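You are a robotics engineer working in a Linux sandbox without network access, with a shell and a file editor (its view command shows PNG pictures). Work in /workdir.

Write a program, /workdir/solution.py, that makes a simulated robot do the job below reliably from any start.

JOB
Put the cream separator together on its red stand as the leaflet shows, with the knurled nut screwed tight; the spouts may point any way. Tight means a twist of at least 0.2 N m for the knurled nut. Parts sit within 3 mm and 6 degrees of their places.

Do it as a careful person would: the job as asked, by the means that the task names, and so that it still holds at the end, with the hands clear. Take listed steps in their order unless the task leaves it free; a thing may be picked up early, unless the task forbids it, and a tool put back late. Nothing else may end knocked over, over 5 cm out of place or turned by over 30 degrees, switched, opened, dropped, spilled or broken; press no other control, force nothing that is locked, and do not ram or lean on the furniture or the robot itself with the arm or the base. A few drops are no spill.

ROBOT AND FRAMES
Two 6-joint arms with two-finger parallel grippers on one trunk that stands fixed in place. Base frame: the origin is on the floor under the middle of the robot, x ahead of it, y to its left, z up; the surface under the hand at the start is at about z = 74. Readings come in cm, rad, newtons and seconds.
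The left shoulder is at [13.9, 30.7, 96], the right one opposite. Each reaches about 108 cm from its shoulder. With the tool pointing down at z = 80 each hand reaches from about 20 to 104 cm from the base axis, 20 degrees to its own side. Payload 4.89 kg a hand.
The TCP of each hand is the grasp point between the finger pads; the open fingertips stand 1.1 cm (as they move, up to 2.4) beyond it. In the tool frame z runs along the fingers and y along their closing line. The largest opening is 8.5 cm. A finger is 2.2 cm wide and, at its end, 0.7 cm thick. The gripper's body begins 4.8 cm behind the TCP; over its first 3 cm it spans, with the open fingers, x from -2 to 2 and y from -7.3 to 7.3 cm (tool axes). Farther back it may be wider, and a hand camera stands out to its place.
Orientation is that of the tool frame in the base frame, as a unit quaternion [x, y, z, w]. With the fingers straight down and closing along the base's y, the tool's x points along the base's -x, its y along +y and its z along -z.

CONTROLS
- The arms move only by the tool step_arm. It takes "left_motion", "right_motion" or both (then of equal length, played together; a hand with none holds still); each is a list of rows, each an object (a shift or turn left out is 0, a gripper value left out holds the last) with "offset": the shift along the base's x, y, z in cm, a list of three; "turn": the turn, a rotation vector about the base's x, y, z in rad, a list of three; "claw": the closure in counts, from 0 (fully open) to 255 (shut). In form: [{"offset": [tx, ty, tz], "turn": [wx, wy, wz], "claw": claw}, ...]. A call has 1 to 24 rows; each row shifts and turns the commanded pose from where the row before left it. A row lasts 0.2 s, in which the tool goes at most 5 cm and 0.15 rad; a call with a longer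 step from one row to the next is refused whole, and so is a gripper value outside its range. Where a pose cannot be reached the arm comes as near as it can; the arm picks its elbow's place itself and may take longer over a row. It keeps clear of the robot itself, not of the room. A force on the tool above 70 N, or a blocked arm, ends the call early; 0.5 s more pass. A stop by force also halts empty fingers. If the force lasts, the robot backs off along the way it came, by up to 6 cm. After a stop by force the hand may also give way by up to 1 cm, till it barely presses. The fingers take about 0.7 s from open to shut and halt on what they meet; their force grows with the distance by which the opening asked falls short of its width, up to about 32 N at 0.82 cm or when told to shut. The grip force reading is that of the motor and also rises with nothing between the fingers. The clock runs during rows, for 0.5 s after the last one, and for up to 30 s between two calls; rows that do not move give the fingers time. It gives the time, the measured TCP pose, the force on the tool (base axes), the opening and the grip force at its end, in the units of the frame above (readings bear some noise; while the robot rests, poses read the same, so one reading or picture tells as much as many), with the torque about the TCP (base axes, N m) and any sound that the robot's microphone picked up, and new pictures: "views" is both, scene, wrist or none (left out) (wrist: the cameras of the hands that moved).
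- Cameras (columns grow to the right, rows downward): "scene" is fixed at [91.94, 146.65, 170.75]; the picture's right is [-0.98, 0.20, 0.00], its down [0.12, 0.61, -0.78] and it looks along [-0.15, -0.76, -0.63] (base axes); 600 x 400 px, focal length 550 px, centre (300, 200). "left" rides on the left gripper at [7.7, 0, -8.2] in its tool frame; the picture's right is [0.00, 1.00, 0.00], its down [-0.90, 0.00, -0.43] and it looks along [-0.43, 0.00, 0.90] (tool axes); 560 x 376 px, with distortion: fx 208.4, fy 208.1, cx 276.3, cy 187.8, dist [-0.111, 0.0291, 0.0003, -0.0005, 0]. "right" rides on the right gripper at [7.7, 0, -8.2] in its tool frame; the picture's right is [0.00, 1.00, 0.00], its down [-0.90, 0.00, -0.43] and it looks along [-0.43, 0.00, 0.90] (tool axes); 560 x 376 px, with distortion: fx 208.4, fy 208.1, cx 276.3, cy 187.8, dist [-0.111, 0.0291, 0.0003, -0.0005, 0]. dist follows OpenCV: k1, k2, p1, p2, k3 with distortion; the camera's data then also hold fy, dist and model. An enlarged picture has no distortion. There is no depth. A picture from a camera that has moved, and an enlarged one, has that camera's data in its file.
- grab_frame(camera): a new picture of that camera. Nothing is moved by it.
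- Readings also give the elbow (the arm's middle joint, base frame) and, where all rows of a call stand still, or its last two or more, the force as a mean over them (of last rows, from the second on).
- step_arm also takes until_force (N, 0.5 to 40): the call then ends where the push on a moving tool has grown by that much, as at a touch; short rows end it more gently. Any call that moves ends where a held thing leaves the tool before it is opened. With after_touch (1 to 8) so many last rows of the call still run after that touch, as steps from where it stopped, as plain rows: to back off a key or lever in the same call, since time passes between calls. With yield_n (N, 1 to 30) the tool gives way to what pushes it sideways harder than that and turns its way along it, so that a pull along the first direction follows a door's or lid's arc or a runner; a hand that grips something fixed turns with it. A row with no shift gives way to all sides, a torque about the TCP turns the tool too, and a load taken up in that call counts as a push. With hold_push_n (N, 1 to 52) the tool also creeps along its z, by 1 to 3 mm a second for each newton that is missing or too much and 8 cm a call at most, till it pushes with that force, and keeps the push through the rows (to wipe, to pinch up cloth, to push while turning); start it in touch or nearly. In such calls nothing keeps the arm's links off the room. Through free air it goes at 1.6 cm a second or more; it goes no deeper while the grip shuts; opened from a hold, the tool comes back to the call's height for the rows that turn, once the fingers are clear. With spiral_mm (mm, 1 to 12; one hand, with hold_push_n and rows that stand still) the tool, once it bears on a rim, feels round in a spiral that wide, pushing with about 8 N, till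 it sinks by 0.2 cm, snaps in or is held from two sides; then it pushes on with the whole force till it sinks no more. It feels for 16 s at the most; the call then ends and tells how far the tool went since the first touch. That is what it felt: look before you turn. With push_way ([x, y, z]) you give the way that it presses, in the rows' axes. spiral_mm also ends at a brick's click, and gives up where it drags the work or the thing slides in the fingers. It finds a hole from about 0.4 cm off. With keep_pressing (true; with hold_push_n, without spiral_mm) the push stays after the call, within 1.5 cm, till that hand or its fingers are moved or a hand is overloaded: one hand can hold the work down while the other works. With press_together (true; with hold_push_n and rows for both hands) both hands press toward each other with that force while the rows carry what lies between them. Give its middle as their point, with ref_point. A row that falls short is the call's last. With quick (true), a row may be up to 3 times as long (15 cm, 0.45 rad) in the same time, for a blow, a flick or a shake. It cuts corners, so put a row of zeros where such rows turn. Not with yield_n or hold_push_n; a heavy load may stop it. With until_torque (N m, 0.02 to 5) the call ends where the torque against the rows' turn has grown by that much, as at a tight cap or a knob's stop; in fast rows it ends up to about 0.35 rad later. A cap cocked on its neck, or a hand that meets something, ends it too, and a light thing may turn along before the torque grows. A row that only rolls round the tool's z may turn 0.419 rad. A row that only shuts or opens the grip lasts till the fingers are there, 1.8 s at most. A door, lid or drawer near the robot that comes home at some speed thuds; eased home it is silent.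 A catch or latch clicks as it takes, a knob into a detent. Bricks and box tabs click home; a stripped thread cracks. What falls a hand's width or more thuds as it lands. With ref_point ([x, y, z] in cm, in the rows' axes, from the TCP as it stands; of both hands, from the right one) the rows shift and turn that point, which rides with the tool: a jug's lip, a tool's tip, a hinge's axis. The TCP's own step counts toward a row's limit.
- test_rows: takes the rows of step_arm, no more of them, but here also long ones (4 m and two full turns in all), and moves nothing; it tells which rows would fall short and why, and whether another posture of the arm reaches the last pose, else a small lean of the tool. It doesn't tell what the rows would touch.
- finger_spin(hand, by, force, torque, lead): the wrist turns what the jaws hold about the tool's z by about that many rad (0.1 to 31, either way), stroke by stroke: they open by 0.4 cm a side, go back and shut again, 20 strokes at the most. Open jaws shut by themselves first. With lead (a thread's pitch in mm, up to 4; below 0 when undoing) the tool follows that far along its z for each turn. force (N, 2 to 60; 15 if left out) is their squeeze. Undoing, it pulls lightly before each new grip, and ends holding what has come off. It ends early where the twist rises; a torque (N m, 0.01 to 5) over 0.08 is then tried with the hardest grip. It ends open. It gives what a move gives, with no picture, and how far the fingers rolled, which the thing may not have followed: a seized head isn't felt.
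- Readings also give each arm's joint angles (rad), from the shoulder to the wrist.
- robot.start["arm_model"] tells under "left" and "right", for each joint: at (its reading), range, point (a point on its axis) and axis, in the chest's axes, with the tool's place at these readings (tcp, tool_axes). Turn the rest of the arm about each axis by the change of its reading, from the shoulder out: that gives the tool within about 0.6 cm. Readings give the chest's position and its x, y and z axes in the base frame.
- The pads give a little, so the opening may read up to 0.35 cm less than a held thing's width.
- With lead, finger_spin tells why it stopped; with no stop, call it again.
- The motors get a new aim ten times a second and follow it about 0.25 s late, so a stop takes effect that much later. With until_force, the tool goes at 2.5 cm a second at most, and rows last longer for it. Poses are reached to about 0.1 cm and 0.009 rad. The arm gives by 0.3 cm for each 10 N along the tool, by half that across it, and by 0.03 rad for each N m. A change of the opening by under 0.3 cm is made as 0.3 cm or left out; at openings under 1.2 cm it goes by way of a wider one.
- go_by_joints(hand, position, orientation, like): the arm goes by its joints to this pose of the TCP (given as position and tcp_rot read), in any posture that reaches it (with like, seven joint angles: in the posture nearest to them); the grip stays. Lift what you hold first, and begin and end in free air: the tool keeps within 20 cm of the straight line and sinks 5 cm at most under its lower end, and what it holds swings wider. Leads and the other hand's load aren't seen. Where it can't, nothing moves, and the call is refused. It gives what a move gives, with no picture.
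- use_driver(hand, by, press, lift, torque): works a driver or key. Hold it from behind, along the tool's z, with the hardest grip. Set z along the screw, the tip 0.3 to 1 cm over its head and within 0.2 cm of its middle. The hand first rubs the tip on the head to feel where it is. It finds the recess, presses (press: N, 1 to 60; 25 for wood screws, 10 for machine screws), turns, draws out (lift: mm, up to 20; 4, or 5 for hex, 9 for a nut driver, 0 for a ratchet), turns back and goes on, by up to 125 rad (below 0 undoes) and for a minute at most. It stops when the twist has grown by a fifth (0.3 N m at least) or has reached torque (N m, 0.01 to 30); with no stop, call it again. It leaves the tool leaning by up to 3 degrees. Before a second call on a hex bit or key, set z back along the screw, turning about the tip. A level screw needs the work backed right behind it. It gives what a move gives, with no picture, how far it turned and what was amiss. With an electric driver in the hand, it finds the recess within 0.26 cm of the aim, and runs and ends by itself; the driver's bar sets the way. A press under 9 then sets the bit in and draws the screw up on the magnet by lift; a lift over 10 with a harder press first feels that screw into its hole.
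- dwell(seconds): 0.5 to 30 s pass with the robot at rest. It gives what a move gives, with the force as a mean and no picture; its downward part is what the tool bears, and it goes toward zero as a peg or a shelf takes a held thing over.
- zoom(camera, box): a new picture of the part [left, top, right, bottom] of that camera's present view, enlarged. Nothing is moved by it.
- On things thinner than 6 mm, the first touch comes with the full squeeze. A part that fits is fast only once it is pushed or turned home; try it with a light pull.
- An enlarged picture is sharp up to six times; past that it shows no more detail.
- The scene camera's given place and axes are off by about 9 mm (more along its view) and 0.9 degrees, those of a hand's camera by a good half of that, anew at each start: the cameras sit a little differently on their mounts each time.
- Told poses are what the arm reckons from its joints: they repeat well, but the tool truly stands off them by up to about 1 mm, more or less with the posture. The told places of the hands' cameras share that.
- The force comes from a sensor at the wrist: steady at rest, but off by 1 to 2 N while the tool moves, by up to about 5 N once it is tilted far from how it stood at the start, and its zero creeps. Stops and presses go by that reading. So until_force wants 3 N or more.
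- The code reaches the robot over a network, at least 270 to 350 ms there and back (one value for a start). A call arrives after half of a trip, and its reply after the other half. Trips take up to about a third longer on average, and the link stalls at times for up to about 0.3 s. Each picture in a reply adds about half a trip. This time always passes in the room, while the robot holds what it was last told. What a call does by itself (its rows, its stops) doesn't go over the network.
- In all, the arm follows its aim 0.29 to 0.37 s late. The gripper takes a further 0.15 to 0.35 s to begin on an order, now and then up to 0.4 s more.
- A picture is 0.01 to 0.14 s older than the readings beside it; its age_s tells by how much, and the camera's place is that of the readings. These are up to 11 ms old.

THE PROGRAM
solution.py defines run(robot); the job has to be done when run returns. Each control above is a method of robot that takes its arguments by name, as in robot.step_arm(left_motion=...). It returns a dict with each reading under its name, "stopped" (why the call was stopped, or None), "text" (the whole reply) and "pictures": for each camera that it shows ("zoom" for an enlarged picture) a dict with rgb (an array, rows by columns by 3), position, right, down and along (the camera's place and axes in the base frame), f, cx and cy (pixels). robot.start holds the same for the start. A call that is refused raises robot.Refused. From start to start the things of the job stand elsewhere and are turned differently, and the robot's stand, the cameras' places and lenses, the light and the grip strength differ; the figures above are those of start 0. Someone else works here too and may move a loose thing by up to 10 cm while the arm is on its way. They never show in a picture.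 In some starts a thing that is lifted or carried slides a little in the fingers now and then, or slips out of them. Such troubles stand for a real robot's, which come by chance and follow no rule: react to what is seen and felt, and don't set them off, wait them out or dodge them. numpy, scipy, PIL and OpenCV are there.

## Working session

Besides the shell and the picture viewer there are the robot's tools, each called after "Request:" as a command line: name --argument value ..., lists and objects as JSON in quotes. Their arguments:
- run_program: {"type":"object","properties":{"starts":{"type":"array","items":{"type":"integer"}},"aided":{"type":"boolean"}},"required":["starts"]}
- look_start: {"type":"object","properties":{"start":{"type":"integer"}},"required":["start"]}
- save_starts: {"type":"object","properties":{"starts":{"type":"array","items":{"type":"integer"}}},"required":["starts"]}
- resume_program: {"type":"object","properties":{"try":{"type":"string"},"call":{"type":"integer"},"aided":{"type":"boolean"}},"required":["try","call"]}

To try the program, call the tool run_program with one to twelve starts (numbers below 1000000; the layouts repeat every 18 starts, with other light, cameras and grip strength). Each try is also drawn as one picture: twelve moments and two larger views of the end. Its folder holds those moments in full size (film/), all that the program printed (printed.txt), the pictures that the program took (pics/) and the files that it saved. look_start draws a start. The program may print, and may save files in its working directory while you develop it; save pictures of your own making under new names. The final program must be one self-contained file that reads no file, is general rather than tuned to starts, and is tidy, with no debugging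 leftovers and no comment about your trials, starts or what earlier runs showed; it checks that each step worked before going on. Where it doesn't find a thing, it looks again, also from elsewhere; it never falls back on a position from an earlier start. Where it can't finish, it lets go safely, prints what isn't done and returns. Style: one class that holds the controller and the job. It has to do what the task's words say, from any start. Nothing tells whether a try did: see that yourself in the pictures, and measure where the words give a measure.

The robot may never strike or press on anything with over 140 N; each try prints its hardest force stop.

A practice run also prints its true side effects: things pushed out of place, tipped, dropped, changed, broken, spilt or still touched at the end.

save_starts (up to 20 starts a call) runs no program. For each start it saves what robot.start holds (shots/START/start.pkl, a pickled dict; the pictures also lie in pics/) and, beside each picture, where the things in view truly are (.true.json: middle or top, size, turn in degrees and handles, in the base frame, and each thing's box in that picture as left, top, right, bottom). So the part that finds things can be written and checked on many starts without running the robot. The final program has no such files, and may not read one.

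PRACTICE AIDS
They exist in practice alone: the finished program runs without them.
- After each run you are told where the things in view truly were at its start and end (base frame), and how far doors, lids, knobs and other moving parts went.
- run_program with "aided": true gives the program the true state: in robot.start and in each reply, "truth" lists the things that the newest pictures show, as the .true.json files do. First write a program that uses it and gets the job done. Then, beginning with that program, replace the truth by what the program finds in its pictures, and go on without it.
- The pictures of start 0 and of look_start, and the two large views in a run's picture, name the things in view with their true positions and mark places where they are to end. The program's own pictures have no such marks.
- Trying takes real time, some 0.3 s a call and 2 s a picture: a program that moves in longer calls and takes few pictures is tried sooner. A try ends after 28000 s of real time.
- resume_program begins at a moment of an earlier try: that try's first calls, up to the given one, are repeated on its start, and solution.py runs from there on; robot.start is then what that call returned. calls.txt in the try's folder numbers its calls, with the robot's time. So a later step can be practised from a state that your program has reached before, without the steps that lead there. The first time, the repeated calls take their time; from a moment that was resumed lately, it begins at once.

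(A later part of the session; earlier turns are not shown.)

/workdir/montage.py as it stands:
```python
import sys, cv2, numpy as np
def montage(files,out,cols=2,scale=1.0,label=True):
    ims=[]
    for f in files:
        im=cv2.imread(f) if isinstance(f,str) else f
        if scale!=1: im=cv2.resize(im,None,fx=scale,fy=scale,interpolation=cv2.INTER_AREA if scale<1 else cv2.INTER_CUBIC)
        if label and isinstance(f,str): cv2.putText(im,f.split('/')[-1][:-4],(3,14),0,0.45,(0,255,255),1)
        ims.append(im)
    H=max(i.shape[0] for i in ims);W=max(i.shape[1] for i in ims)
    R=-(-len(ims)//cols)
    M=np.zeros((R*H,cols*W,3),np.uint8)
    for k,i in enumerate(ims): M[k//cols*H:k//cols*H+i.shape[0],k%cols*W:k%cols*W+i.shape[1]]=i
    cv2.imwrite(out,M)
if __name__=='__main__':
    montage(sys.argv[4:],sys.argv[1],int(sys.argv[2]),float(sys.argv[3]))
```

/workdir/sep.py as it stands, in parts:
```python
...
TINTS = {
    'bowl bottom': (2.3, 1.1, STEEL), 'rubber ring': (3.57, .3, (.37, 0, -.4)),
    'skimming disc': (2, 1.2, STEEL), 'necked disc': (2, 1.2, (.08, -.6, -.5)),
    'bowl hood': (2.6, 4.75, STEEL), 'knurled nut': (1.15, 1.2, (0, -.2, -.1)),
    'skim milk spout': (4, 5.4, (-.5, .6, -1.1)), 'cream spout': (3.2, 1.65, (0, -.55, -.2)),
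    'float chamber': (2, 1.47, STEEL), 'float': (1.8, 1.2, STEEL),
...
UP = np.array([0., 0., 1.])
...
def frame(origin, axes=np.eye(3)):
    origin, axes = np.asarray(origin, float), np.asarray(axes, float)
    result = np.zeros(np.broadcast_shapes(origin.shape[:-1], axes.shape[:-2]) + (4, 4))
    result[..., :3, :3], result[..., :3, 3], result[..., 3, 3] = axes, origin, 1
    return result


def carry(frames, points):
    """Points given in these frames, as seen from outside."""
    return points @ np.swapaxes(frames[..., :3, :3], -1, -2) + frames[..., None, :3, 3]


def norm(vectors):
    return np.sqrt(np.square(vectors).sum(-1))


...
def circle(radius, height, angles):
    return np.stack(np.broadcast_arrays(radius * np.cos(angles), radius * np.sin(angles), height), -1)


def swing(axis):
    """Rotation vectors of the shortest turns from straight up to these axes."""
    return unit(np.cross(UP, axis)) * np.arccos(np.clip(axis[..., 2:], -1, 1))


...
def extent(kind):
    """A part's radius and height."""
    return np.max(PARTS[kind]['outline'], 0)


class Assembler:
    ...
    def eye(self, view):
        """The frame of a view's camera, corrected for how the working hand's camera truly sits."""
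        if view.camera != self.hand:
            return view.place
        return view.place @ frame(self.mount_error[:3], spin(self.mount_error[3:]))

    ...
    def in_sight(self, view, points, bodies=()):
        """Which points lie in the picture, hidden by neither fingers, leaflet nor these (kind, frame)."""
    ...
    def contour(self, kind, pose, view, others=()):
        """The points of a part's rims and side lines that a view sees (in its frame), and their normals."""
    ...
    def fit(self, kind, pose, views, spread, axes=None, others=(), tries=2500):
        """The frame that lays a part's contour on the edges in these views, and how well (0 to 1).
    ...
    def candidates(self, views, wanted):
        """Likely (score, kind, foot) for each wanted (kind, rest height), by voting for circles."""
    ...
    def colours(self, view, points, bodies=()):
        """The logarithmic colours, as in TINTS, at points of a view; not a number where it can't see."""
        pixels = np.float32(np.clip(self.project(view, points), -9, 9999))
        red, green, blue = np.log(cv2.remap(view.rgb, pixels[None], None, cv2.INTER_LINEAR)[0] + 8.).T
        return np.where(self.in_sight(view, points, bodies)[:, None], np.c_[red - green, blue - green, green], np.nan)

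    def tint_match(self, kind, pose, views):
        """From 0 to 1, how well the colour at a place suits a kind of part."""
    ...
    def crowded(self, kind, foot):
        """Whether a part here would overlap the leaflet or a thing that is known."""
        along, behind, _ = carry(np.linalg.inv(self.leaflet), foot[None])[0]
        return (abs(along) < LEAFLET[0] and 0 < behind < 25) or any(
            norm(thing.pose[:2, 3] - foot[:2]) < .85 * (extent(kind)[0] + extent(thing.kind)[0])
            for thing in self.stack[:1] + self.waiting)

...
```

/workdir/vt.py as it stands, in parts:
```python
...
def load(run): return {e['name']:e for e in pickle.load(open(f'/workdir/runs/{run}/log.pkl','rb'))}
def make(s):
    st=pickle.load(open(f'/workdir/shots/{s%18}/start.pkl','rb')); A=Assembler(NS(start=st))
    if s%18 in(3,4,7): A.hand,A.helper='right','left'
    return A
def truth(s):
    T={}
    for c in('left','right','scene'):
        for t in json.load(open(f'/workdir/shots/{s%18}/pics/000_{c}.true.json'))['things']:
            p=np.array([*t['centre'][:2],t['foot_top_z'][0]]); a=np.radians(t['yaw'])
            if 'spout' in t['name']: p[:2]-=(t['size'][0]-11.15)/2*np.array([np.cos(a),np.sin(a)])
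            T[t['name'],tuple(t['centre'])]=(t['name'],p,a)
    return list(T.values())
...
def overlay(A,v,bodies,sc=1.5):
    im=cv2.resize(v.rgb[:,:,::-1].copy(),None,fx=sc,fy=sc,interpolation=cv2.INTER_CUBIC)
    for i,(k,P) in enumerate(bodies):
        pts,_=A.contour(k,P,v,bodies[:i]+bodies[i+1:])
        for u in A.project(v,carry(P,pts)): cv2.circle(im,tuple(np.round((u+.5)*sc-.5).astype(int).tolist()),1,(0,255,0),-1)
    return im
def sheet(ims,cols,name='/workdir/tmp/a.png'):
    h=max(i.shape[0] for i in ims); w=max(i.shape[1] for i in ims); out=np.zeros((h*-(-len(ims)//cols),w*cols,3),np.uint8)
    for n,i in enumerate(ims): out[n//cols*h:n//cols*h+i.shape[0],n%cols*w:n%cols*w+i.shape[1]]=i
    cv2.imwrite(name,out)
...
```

```bash
cd /workdir; ls -l --time-style=full-iso runs/010_start*/film.png runs/010_start0/state024* runs/010_start0/state332* runs/010_start0/calls.txt | awk '{print $7,$9}'; python3 montage.py tmp/a.png 3 0.75 runs/010_start5/f054* runs/010_start5/f058* runs/010_start5/f059* runs/010_start0/f050* runs/010_start0/f233* runs/010_start0/f236* runs/010_start0/f246* runs/010_start0/f265* runs/010_start0/f278*
```

```text
00:00:00.000000000 runs/010_start0/calls.txt
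00:00:00.000000000 runs/010_start0/film.png
18:02:08.073383827 runs/010_start0/state024_bowlbottom.pkl
19:04:24.805065974 runs/010_start0/state332_end.pkl
00:00:00.000000000 runs/010_start1/film.png
00:00:00.000000000 runs/010_start5/film.png
00:00:00.000000000 runs/010_start8/film.png
```

View /workdir/tmp/a.png

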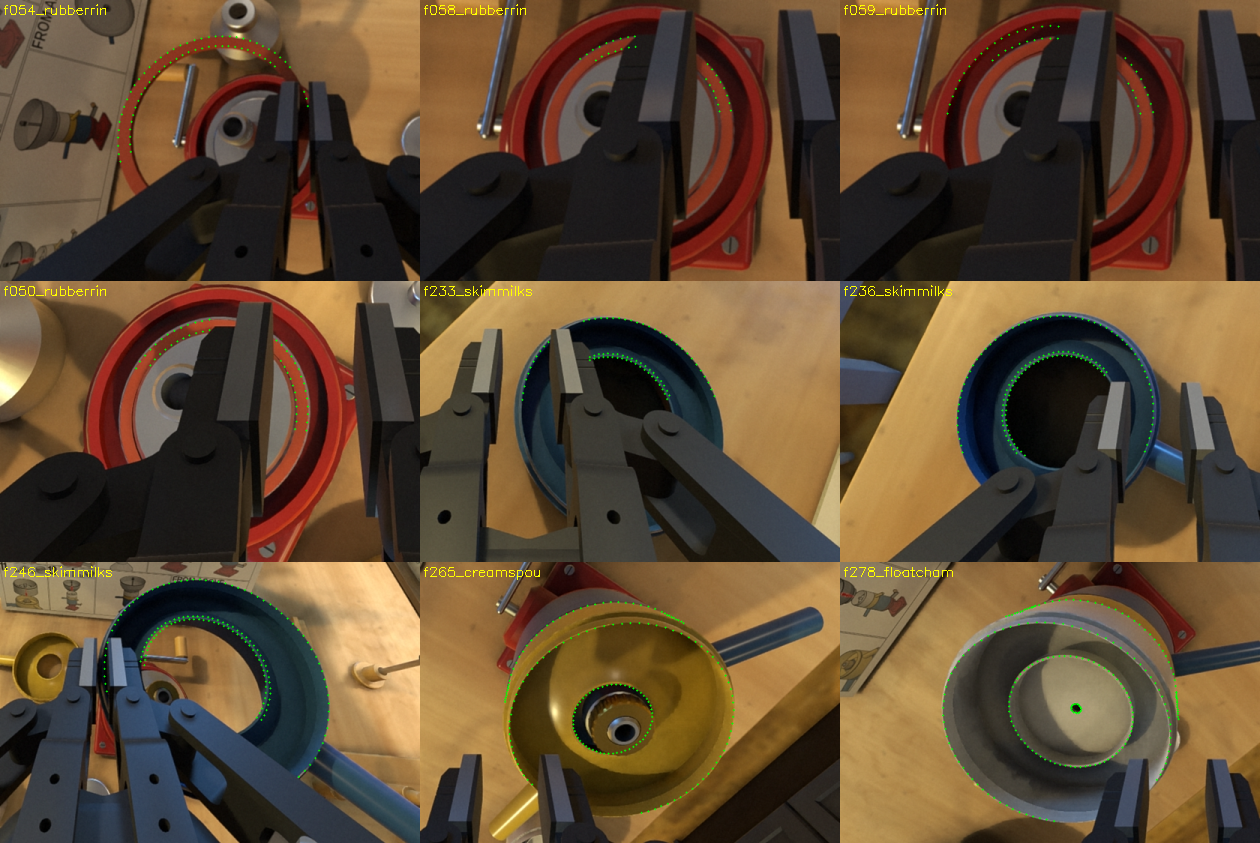

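```bash
cd /workdir
cat vt.py; cat > t11.py <<'E'
from vt import *
np.set_printoptions(precision=2,suppress=True,linewidth=200)
def restore(n,run,state):
    A=make(n); vars(A).update({k:v for k,v in pickle.load(open(f'runs/{run}_start{n}/{state}','rb')).items()}); return A
def views_of(lst): return [NS(**v,fields={}) for v in lst]
if __name__=='__main__':
  import glob
  for n in (0,1,5,8):
    A=restore(n,'010',os.path.basename(sorted(glob.glob(f'runs/010_start{n}/state*'))[0])); S=pickle.load(open(f'runs/010_start{n}/seen.pkl','rb')); V_=views_of(S[0])
    print('start',n,len(V_))
    for kind,p,a in truth(n):
        foot=np.array(p,float)
        near=sorted((v for v in V_ if A.in_sight(v,foot[None]+UP*extent(kind)[1])[0]),key=lambda v:norm(A.eye(v)[:2,3]-foot[:2])/v.focal[0])[:3]
        pose,q=A.fit(kind,frame(foot),near,(.3,.3,0,0,0,0),tries=60)
        r,h,t=TINTS[kind]; ang=np.arange(24)*np.pi/12; around=np.r_[pose[:2,3],74]+circle(extent(kind)[0]+2,0,ang)
        f=[np.nanmedian(A.colours(v,carry(pose,circle(r,h,ang)),[(kind,pose)]),0)-np.nanmedian(A.colours(v,around,[(kind,pose)]),0) for v in near]
        print(f'  {kind:16s} q{q:.2f} tint {A.tint_match(kind,pose,near):.2f}',np.nanmean(f,0),t,len(near))
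E
python3 t11.py 2>&1 | grep -v Warn | grep -v 'skimming disc' | head -70
```

```text
import sys,pickle,json,time,importlib,numpy as np,cv2
from types import SimpleNamespace as NS
src=''.join(open('/workdir/src/'+f).read() for f in sorted(__import__('os').listdir('/workdir/src')) if f.endswith('.py'))
open('/workdir/sep.py','w').write(src)
import sep; from sep import *
def load(run): return {e['name']:e for e in pickle.load(open(f'/workdir/runs/{run}/log.pkl','rb'))}
def make(s):
    st=pickle.load(open(f'/workdir/shots/{s%18}/start.pkl','rb')); A=Assembler(NS(start=st))
    if s%18 in(3,4,7): A.hand,A.helper='right','left'
    return A
def truth(s):
    T={}
    for c in('left','right','scene'):
        for t in json.load(open(f'/workdir/shots/{s%18}/pics/000_{c}.true.json'))['things']:
            p=np.array([*t['centre'][:2],t['foot_top_z'][0]]); a=np.radians(t['yaw'])
            if 'spout' in t['name']: p[:2]-=(t['size'][0]-11.15)/2*np.array([np.cos(a),np.sin(a)])
            T[t['name'],tuple(t['centre'])]=(t['name'],p,a)
    return list(T.values())
def V(A,e): A.state=e['st']; return A.view_of(e['pic'],e['hand'])
def overlay(A,v,bodies,sc=1.5):
    im=cv2.resize(v.rgb[:,:,::-1].copy(),None,fx=sc,fy=sc,interpolation=cv2.INTER_CUBIC)
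    for i,(k,P) in enumerate(bodies):
        pts,_=A.contour(k,P,v,bodies[:i]+bodies[i+1:])
        for u in A.project(v,carry(P,pts)): cv2.circle(im,tuple(np.round((u+.5)*sc-.5).astype(int).tolist()),1,(0,255,0),-1)
    return im
def sheet(ims,cols,name='/workdir/tmp/a.png'):
    h=max(i.shape[0] for i in ims); w=max(i.shape[1] for i in ims); out=np.zeros((h*-(-len(ims)//cols),w*cols,3),np.uint8)
    for n,i in enumerate(ims): out[n//cols*h:n//cols*h+i.shape[0],n%cols*w:n%cols*w+i.shape[1]]=i
    cv2.imwrite(name,out)
np.set_printoptions(precision=2,suppress=True,linewidth=170)
Traceback (most recent call last):
  File "/workdir/t11.py", line 9, in <module>
    A=restore(n,'010',os.path.basename(sorted(glob.glob(f'runs/010_start{n}/state*'))[0])); S=pickle.load(open(f'runs/010_start{n}/seen.pkl','rb')); V_=views_of(S[0])
                      ^^
NameError: name 'os' is not defined. Did you forget to import 'os'?
```

```bash
cd /workdir; sed -i 's/^from vt import \*/from vt import *\nimport os,warnings; warnings.simplefilter("ignore")/' t11.py; python3 t11.py > tmp/t11.txt 2>&1; sort -k1,2 -s tmp/t11.txt | cut -c1-90
```

```text
                                           ~~~~~~~~~~~^^^^^^^^^^^^^^^^^^^^^^^^^^
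                             ^^^^^^^^^^^^^^^^^^^^^^^^^^^^^^^^^^^^^^^^^^^^^^^^^^^^^^^^^^^^
                             for view, (points, pixels, normals) in zip(views, matches)]) 
                           ^^^^^^^^^^^^
                           max_nfev=12).x
                         ~~~~~~~~^^^
             ~~~~~~~~~~~~~^^^^^^^^^^^^^^^^^^^^^^^^^^^^^^^^^^^^^^^^^^^^^^^^^^^^^^^^^^^^^^^^
             ~~~~~~~~~~~~~~^^^^^^^^^^^^^^^^^^^^^^^^^^^^^^^^^^^^^^^^^^^^^^^^^^^^^^^^^^^^^^^
             ~~~~~~~~~~~~~~~~^^^^^^^^^^^^^^^^^
           ~~~~~^^^^^^^^^^^^^^^^^^^^^^^^^^^^^^^^^^^^^^^^^^^^^^^^
           ~~~~~~^^^^^^^^^^^^^^^^^^^^^^^^^^^^^^
        fun_wrapped,
        workers=workers
    )
    ...<6 lines>...
    change = least_squares(lambda x: np.r_[self.misfit(moved(x), views, matches), x], chan
    change = least_squares(lambda x: np.r_[self.misfit(moved(x), views, matches), x], chan
    misses = np.concatenate([((self.project(view, carry(pose, points)) - pixels) * normals
    pose,q=A.fit(kind,frame(foot),near,(.3,.3,0,0,0,0),tries=60)
    return func(*args, **kwargs)
    return np.atleast_1d(self.fun(x))
    return self.f(x, *self.args, **self.kwargs)
    self._update_fun()
    self.f = self.fun_wrapped(xp_copy(self.x))
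    vector_fun = VectorFunction(
    ~~~~~~~~~~~~~~~~^^
  File "/workdir/sep.py", line 359, in fit
  File "/workdir/sep.py", line 359, in <lambda>
  File "/workdir/sep.py", line 324, in misfit
  File "/workdir/t11.py", line 15, in <module>
  bowl bottom      q0.66 tint 0.96 [-0.21  0.37  0.08] (-0.18, 0.3, 0.05) 3
  bowl bottom      q0.71 tint 0.93 [-0.22  0.33  0.24] (-0.18, 0.3, 0.05) 3
  bowl bottom      q0.66 tint 1.00 [-0.19  0.32  0.04] (-0.18, 0.3, 0.05) 3
  bowl hood        q0.67 tint 0.93 [-0.12  0.25  0.14] (-0.18, 0.3, 0.05) 3
  bowl hood        q0.69 tint 0.93 [-0.12  0.25 -0.03] (-0.18, 0.3, 0.05) 3
  bowl hood        q0.68 tint 0.94 [-0.13  0.22  0.08] (-0.18, 0.3, 0.05) 3
  cream spout      q0.83 tint 0.99 [-0.01 -0.57 -0.11] (0, -0.55, -0.2) 3
  cream spout      q0.81 tint 0.99 [-0.   -0.58 -0.13] (0, -0.55, -0.2) 3
  float            q0.62 tint 0.93 [-0.23  0.37  0.2 ] (-0.18, 0.3, 0.05) 3
  float            q0.64 tint 0.90 [-0.23  0.42 -0.02] (-0.18, 0.3, 0.05) 3
  float chamber    q0.83 tint 0.67 [-0.18  0.23  0.61] (-0.18, 0.3, 0.05) 3
  float chamber    q0.85 tint 0.92 [-0.18  0.26  0.31] (-0.18, 0.3, 0.05) 3
  knurled nut      q0.74 tint 0.96 [-0.01 -0.27 -0.23] (0, -0.2, -0.1) 2
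  knurled nut      q0.79 tint 0.92 [-0.02 -0.25 -0.33] (0, -0.2, -0.1) 2
  milk tank        q0.69 tint 0.86 [-0.2   0.32  0.4 ] (-0.18, 0.3, 0.05) 3
  milk tank        q0.68 tint 0.82 [-0.21  0.31  0.44] (-0.18, 0.3, 0.05) 3
  necked disc      q0.81 tint 0.98 [ 0.09 -0.54 -0.43] (0.08, -0.6, -0.5) 3
  necked disc      q0.74 tint 0.98 [ 0.11 -0.59 -0.59] (0.08, -0.6, -0.5) 3
  necked disc      q0.73 tint 0.97 [ 0.1  -0.57 -0.63] (0.08, -0.6, -0.5) 3
  rubber ring      q0.74 tint 0.98 [ 0.4   0.04 -0.38] (0.37, 0, -0.4) 3
  rubber ring      q0.70 tint 0.95 [ 0.42  0.05 -0.31] (0.37, 0, -0.4) 3
  rubber ring      q0.67 tint 0.98 [ 0.41 -0.01 -0.33] (0.37, 0, -0.4) 3
  skim milk spout  q0.74 tint 0.80 [-0.52  0.65 -0.9 ] (-0.5, 0.6, -1.1) 2
  skim milk spout  q0.66 tint 0.50 [-0.49  0.64 -1.13] (-0.5, 0.6, -1.1) 1
  skimming disc    q0.65 tint 0.96 [-0.19  0.39 -0.02] (-0.18, 0.3, 0.05) 3
  skimming disc    q0.65 tint 0.97 [-0.18  0.37 -0.03] (-0.18, 0.3, 0.05) 3
  skimming disc    q0.73 tint 0.96 [-0.15  0.3  -0.1 ] (-0.18, 0.3, 0.05) 3
  skimming disc    q0.61 tint 0.97 [-0.15  0.32 -0.05] (-0.18, 0.3, 0.05) 3
  skimming disc    q0.63 tint 0.98 [-0.14  0.27  0.02] (-0.18, 0.3, 0.05) 3
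  skimming disc    q0.59 tint 0.94 [-0.19  0.41 -0.02] (-0.18, 0.3, 0.05) 3
  skimming disc    q0.64 tint 0.98 [-0.19  0.36  0.09] (-0.18, 0.3, 0.05) 3
  skimming disc    q0.74 tint 0.95 [-0.15  0.27 -0.11] (-0.18, 0.3, 0.05) 3
  skimming disc    q0.63 tint 0.96 [-0.15  0.29 -0.1 ] (-0.18, 0.3, 0.05) 3
  skimming disc    q0.65 tint 0.89 [-0.1   0.22 -0.04] (-0.18, 0.3, 0.05) 3
  skimming disc    q0.53 tint 0.98 [-0.18  0.36 -0.01] (-0.18, 0.3, 0.05) 3
  skimming disc    q0.61 tint 0.99 [-0.16  0.34  0.09] (-0.18, 0.3, 0.05) 3
  skimming disc    q0.70 tint 0.85 [-0.12  0.26 -0.24] (-0.18, 0.3, 0.05) 3
  skimming disc    q0.63 tint 0.96 [-0.13  0.29 -0.05] (-0.18, 0.3, 0.05) 3
  skimming disc    q0.66 tint 0.89 [-0.11  0.22 -0.06] (-0.18, 0.3, 0.05) 3
  tap plug         q0.69 tint 0.90 [-0.06  0.13 -0.72] (-0.05, 0.1, -1) 1
  tap plug         q0.69 tint 0.99 [-0.05  0.15 -1.03] (-0.05, 0.1, -1) 3
Traceback (most recent call last):
ValueError: need at least one array to concatenate
start 0 10
start 1 10
start 5 10
```

```bash
cd /workdir; cat > t12.py <<'E'
from t11 import *
n=8
A=restore(n,'010','state033_skimmilkspout.pkl'); S=pickle.load(open(f'runs/010_start{n}/seen.pkl','rb'))
A.waiting=[t for t in A.waiting if t.kind!='skim milk spout']
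kind='skim milk spout'; P=frame([105.29,42.21,74]); ims=[]
A.missing=lambda:[kind]
for s in S[-4:]:
    V_=views_of(s); c=A.candidates(V_,[(kind,0)]); print([(round(v,2),f[:2].round(1).tolist()) for v,k,f in c], A.crowded(kind,P[:3,3]))
    print([ (round(A.fit(kind,P,[v],(.15,.15,0,0,0,0),tries=30)[1],2),round(A.tint_match(kind,P,[v]),2)) for v in V_])
    ims+= [overlay(A,v,[(kind,P)],.7) for v in V_[-2:]]
sheet(ims,4)
n=1
A=restore(n,'010',sorted(os.listdir('runs/010_start1'),key=lambda f:(not f.startswith('state'),f))[0]); S=pickle.load(open(f'runs/010_start{n}/seen.pkl','rb'))
c=A.candidates(views_of(S[0]),[('skimming disc',2.45)]); print([(round(v,2),f[:2].round(1).tolist()) for v,k,f in c])
E
python3 t12.py
```

```text
[(0.51, [75.2, 52.3]), (0.4, [83.4, 43.6]), (0.36, [70.7, 31.5]), (0.35, [84.8, 45.4]), (0.33, [85.0, 42.5])] False
[(np.float64(0.71), 0.5), (np.float64(0.71), 0.5)]
[(0.59, [105.3, 42.2]), (0.49, [75.1, 53.1]), (0.46, [70.3, 31.3]), (0.42, [83.5, 43.8]), (0.4, [84.8, 45.4])] False
[(np.float64(0.71), 0.5), (np.float64(0.71), 0.5), (np.float64(0.79), np.float64(0.74)), (np.float64(0.83), np.float64(0.48))]
[(0.52, [105.3, 42.2]), (0.44, [75.1, 51.6]), (0.4, [83.9, 43.6]), (0.38, [70.9, 32.0]), (0.36, [75.2, 53.6])] False
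[(np.float64(0.79), np.float64(0.74)), (np.float64(0.83), np.float64(0.48)), (np.float64(0.1), 0.5), (np.float64(0.11), 0.5)]
[(0.46, [75.1, 51.5]), (0.35, [71.1, 32.6]), (0.35, [105.6, 42.2]), (0.35, [90.9, 60.6]), (0.32, [89.5, 61.9])] False
[(np.float64(0.1), 0.5), (np.float64(0.11), 0.5), (np.float64(0.75), 0.5), (np.float64(0.0), 0.5)]
[(0.62, [30.8, 9.1]), (0.58, [74.4, 11.6]), (0.56, [42.8, 10.7]), (0.54, [47.9, 17.6]), (0.5, [36.0, 16.0]), (0.47, [41.2, 22.7]), (0.46, [37.5, 4.0]), (0.33, [82.9, 20.0]), (0.31, [74.1, 53.2])]
```

View /workdir/tmp/a.png

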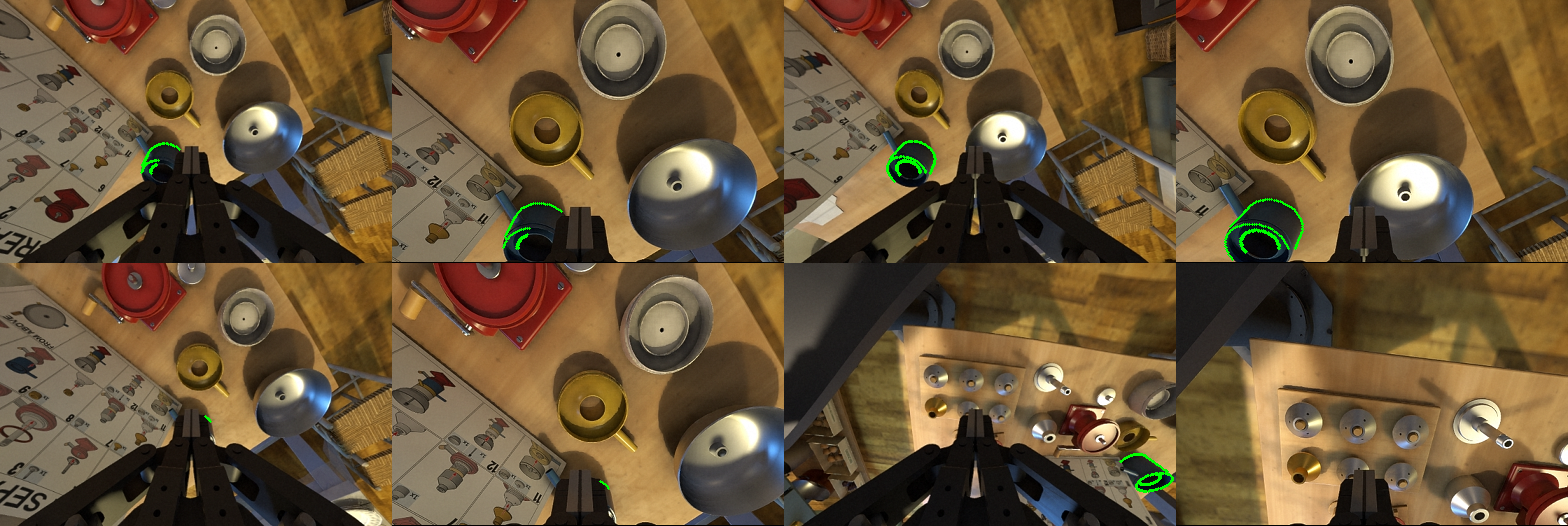

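```bash
cd /workdir; cat > t12.py <<'E'
from t11 import *
def dbg(A,views,kind,foot):
    foot=np.array(foot,float)
    near=sorted((v for v in views if A.in_sight(v,foot[None]+UP*extent(kind)[1])[0]),key=lambda v:norm(A.eye(v)[:2,3]-foot[:2])/v.focal[0])[:3]
    print(kind,foot,len(near),A.crowded(kind,foot))
    if near:
        pose,q=A.fit(kind,frame(foot),near,(.15,.15,0,0,0,0),tries=30); print('  ',pose[:3,3],q,A.tint_match(kind,pose,near),[(len(A.contour(kind,pose,v)[0]),round(float(A.fit(kind,pose,[v],np.zeros(6),tries=9)[1]),2)) for v in near])
    return [overlay(A,v,[(kind,frame(foot))],.9) for v in near]
n=8
A=restore(n,'010','state033_skimmilkspout.pkl'); S=pickle.load(open(f'runs/010_start{n}/seen.pkl','rb'))
A.waiting=[t for t in A.waiting if t.kind!='skim milk spout']
dbg(A,views_of(S[-3]),'skim milk spout',[105.3,42.2,74])
n=1
A=restore(n,'010',sorted(os.listdir('runs/010_start1'),key=lambda f:(not f.startswith('state'),f))[0]); S=pickle.load(open(f'runs/010_start{n}/seen.pkl','rb'))
A.waiting=[]
sheet(dbg(A,views_of(S[0]),'skimming disc',[36,16,76.45])+dbg(A,views_of(S[0]),'skimming disc',[41.2,22.7,76.45]),3)
E
python3 t12.py
```

```text
skim milk spout [105.3  42.2  74. ] 0 False
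skimming disc [36.   16.   76.45] 3 False
   [35.96 15.91 76.45] 0.6376670119233306 0.9812923443369395 [(146, 0.64), (146, 0.54), (146, 0.72)]
skimming disc [41.2  22.7  76.45] 3 False
   [41.12 22.69 76.45] 0.5895436912092605 0.9426447239979932 [(146, 0.65), (146, 0.69), (146, 0.43)]
```

View /workdir/tmp/a.png

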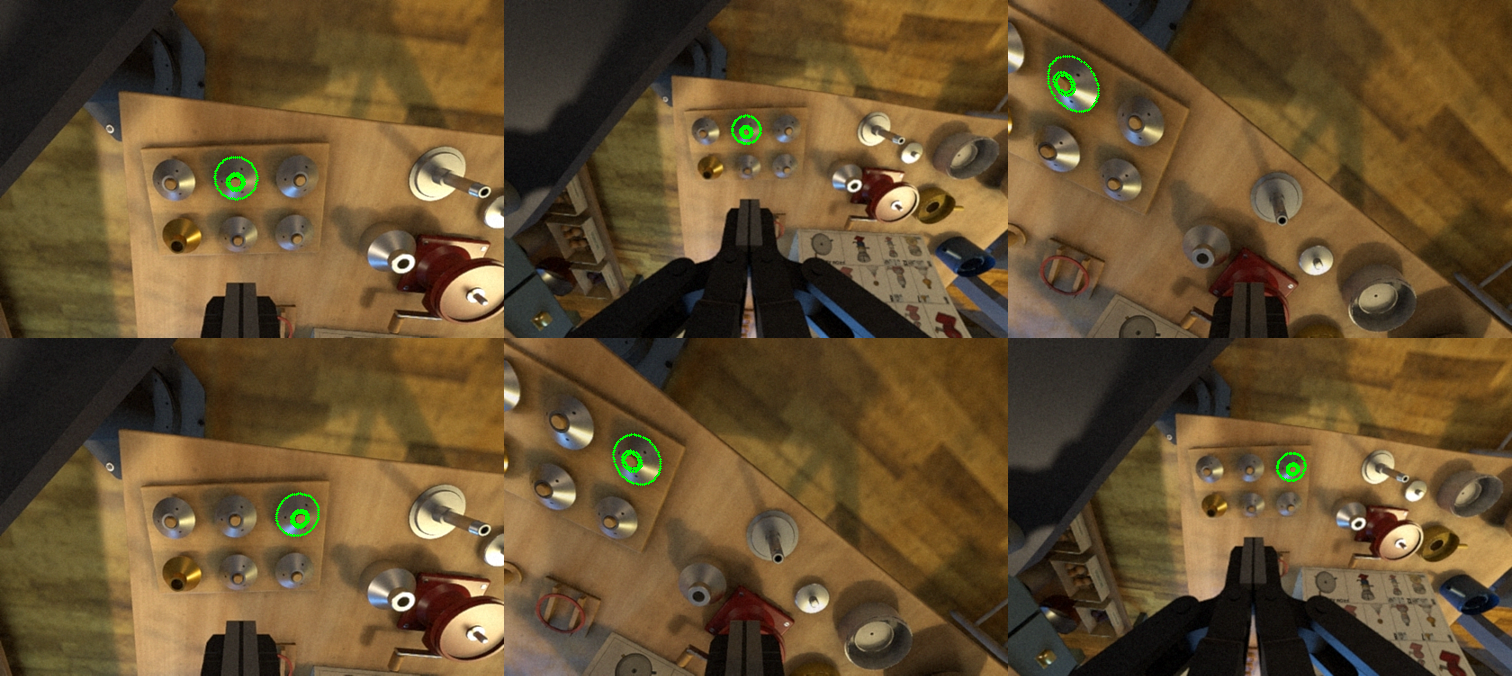

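```bash
cd /workdir; cat > t12.py <<'E'
from t11 import *
A=restore(0,'010','state231_skimmilkspout.pkl'); F=pickle.load(open('runs/010_start0/fits.pkl','rb'))
for f in F:
    if f['n'] in (46,246,260,273,299):
        print(f['kind'],f['n'],'run',f['P'][:3,3],np.degrees(swing(f['P'][:3,2]))[:2],round(f['q'],2))
        for sp in ((.2,.15,.2,.04,.05,.03),(.2,.12,.2,.08,.06,.08),(.3,.2,.3,.15,.15,.15)):
          for rep in range(2):
            P,q=A.fit(f['kind'],f['pose'],views_of(f['views']),sp,f['axes']); d=np.linalg.inv(f['axes'])@P@np.linalg.inv(f['pose'])@f['axes']
            print('   ',P[:3,3],np.degrees(swing(P[:3,2]))[:2],round(q,2),'shift',d[:3,3],'rot',np.degrees(Rotation.from_matrix(d[:3,:3]).as_rotvec()))
E
python3 t12.py; python3 - <<'E'
import json,glob
for f in sorted(glob.glob('/workdir/runs/010_start0/pics/*'))[-60:-40]: print(f.split('/')[-1],end=' ')
E
```

```text
rubber ring 46 run [69.75 32.99 94.61] [-1.68 -0.27] 0.81
    [69.75 32.99 94.61] [-1.64 -0.27] 0.81 shift [ 0.06  0.1  -0.1 ] rot [ 1.74 -0.65  0.74]
    [69.75 32.99 94.61] [-1.63 -0.28] 0.81 shift [ 0.06  0.1  -0.1 ] rot [ 1.74 -0.65  0.74]
    [69.77 33.   94.63] [-1.78  0.1 ] 0.8 shift [ 0.07  0.12 -0.09] rot [ 2.35 -0.31  0.48]
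    [69.76 33.   94.61] [-1.86 -0.3 ] 0.8 shift [ 0.07  0.11 -0.08] rot [ 2.13 -0.72  0.65]
    [69.86 33.02 94.69] [-1.49  2.99] 0.83 shift [ 0.1   0.16 -0.13] rot [ 4.02  2.6  -0.55]
    [69.79 33.01 94.64] [-2.14  0.9 ] 0.82 shift [ 0.07  0.14 -0.06] rot [3.2  0.38 0.43]
skim milk spout 246 run [69.32 32.62 95.2 ] [-3.91  2.94] 0.84
    [69.27 32.64 95.19] [-3.52  3.6 ] 0.84 shift [ 0.25 -0.22 -0.08] rot [-3.66 -0.37 -3.58]
    [69.28 32.65 95.21] [-3.6   3.48] 0.85 shift [ 0.26 -0.23 -0.09] rot [-3.71 -0.22 -3.53]
    [69.21 32.6  95.19] [-3.99  4.41] 0.87 shift [ 0.14 -0.25 -0.06] rot [-3.6  -0.72 -4.71]
    [69.19 32.6  95.19] [-3.93  4.57] 0.87 shift [ 0.14 -0.25 -0.05] rot [-3.58 -0.89 -4.8 ]
    [69.19 32.6  95.2 ] [-4.1   4.59] 0.88 shift [ 0.13 -0.27 -0.05] rot [-3.7  -0.79 -4.88]
    [69.19 32.61 95.19] [-4.    4.59] 0.87 shift [ 0.13 -0.26 -0.06] rot [-3.61 -0.86 -4.85]
cream spout 260 run [69.78 33.04 94.67] [0.44 2.4 ] 0.87
    [69.78 33.04 94.67] [0.44 2.4 ] 0.87 shift [-0.02 -0.16  0.03] rot [-2.6   0.21  0.18]
    [69.78 33.04 94.67] [0.45 2.39] 0.87 shift [-0.02 -0.16  0.03] rot [-2.59  0.2   0.18]
    [69.78 33.03 94.67] [0.38 2.4 ] 0.87 shift [-0.   -0.16  0.03] rot [-2.58  0.28  0.39]
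    [69.77 33.03 94.67] [0.37 2.44] 0.87 shift [-0.   -0.16  0.03] rot [-2.62  0.3   0.39]
    [69.78 33.03 94.67] [0.36 2.45] 0.87 shift [ 0.   -0.16  0.03] rot [-2.62  0.32  0.44]
    [69.78 33.03 94.68] [0.34 2.45] 0.87 shift [-0.01 -0.17  0.03] rot [-2.62  0.33  0.27]
float chamber 273 run [70.17 32.92 94.62] [ 0.11 -2.59] 0.88
    [70.17 32.92 94.62] [ 0.11 -2.6 ] 0.88 shift [-0.06 -0.07 -0.02] rot [ 2.32  0.07 -0.42]
    [70.17 32.92 94.61] [ 0.1  -2.59] 0.88 shift [-0.06 -0.07 -0.02] rot [ 2.31  0.08 -0.43]
    [70.17 32.92 94.62] [ 0.11 -2.66] 0.89 shift [-0.02 -0.07 -0.02] rot [ 2.39  0.07 -0.89]
    [70.17 32.92 94.62] [ 0.11 -2.66] 0.89 shift [-0.02 -0.07 -0.02] rot [ 2.39  0.07 -0.89]
    [70.17 32.92 94.62] [ 0.13 -2.62] 0.89 shift [-0.01 -0.07 -0.02] rot [ 2.35  0.06 -0.95]
    [70.17 32.92 94.62] [ 0.13 -2.65] 0.88 shift [-0.01 -0.07 -0.02] rot [ 2.38  0.06 -0.98]
milk tank 299 run [69.72 32.7  98.11] [-0.53 -0.16] 0.87
    [69.72 32.7  98.12] [-0.54 -0.17] 0.87 shift [ 0.09 -0.15 -0.  ] rot [ 0.14 -0.28 -1.1 ]
    [69.72 32.7  98.11] [-0.55 -0.16] 0.87 shift [ 0.09 -0.15 -0.  ] rot [ 0.14 -0.28 -1.11]
    [69.72 32.71 98.12] [-0.59 -0.19] 0.89 shift [ 0.01 -0.14 -0.01] rot [ 0.17 -0.23 -1.64]
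    [69.72 32.71 98.12] [-0.59 -0.19] 0.89 shift [ 0.01 -0.14 -0.01] rot [ 0.17 -0.23 -1.63]
    [69.72 32.7  98.12] [-0.58 -0.16] 0.88 shift [ 0.01 -0.15 -0.01] rot [ 0.17 -0.2  -1.67]
    [69.72 32.7  98.12] [-0.59 -0.17] 0.88 shift [ 0.01 -0.15 -0.01] rot [ 0.18 -0.2  -1.67]
184_zoom.json 184_zoom.png 229_zoom.json 229_zoom.png 272_zoom.json 272_zoom.png 275_zoom.json 275_zoom.png 276_left.json 276_left.png 278_zoom.json 278_zoom.png 279_left.json 279_left.png 281_zoom.json 281_zoom.png 282_left.json 282_left.png 289_zoom.json 289_zoom.png 
```

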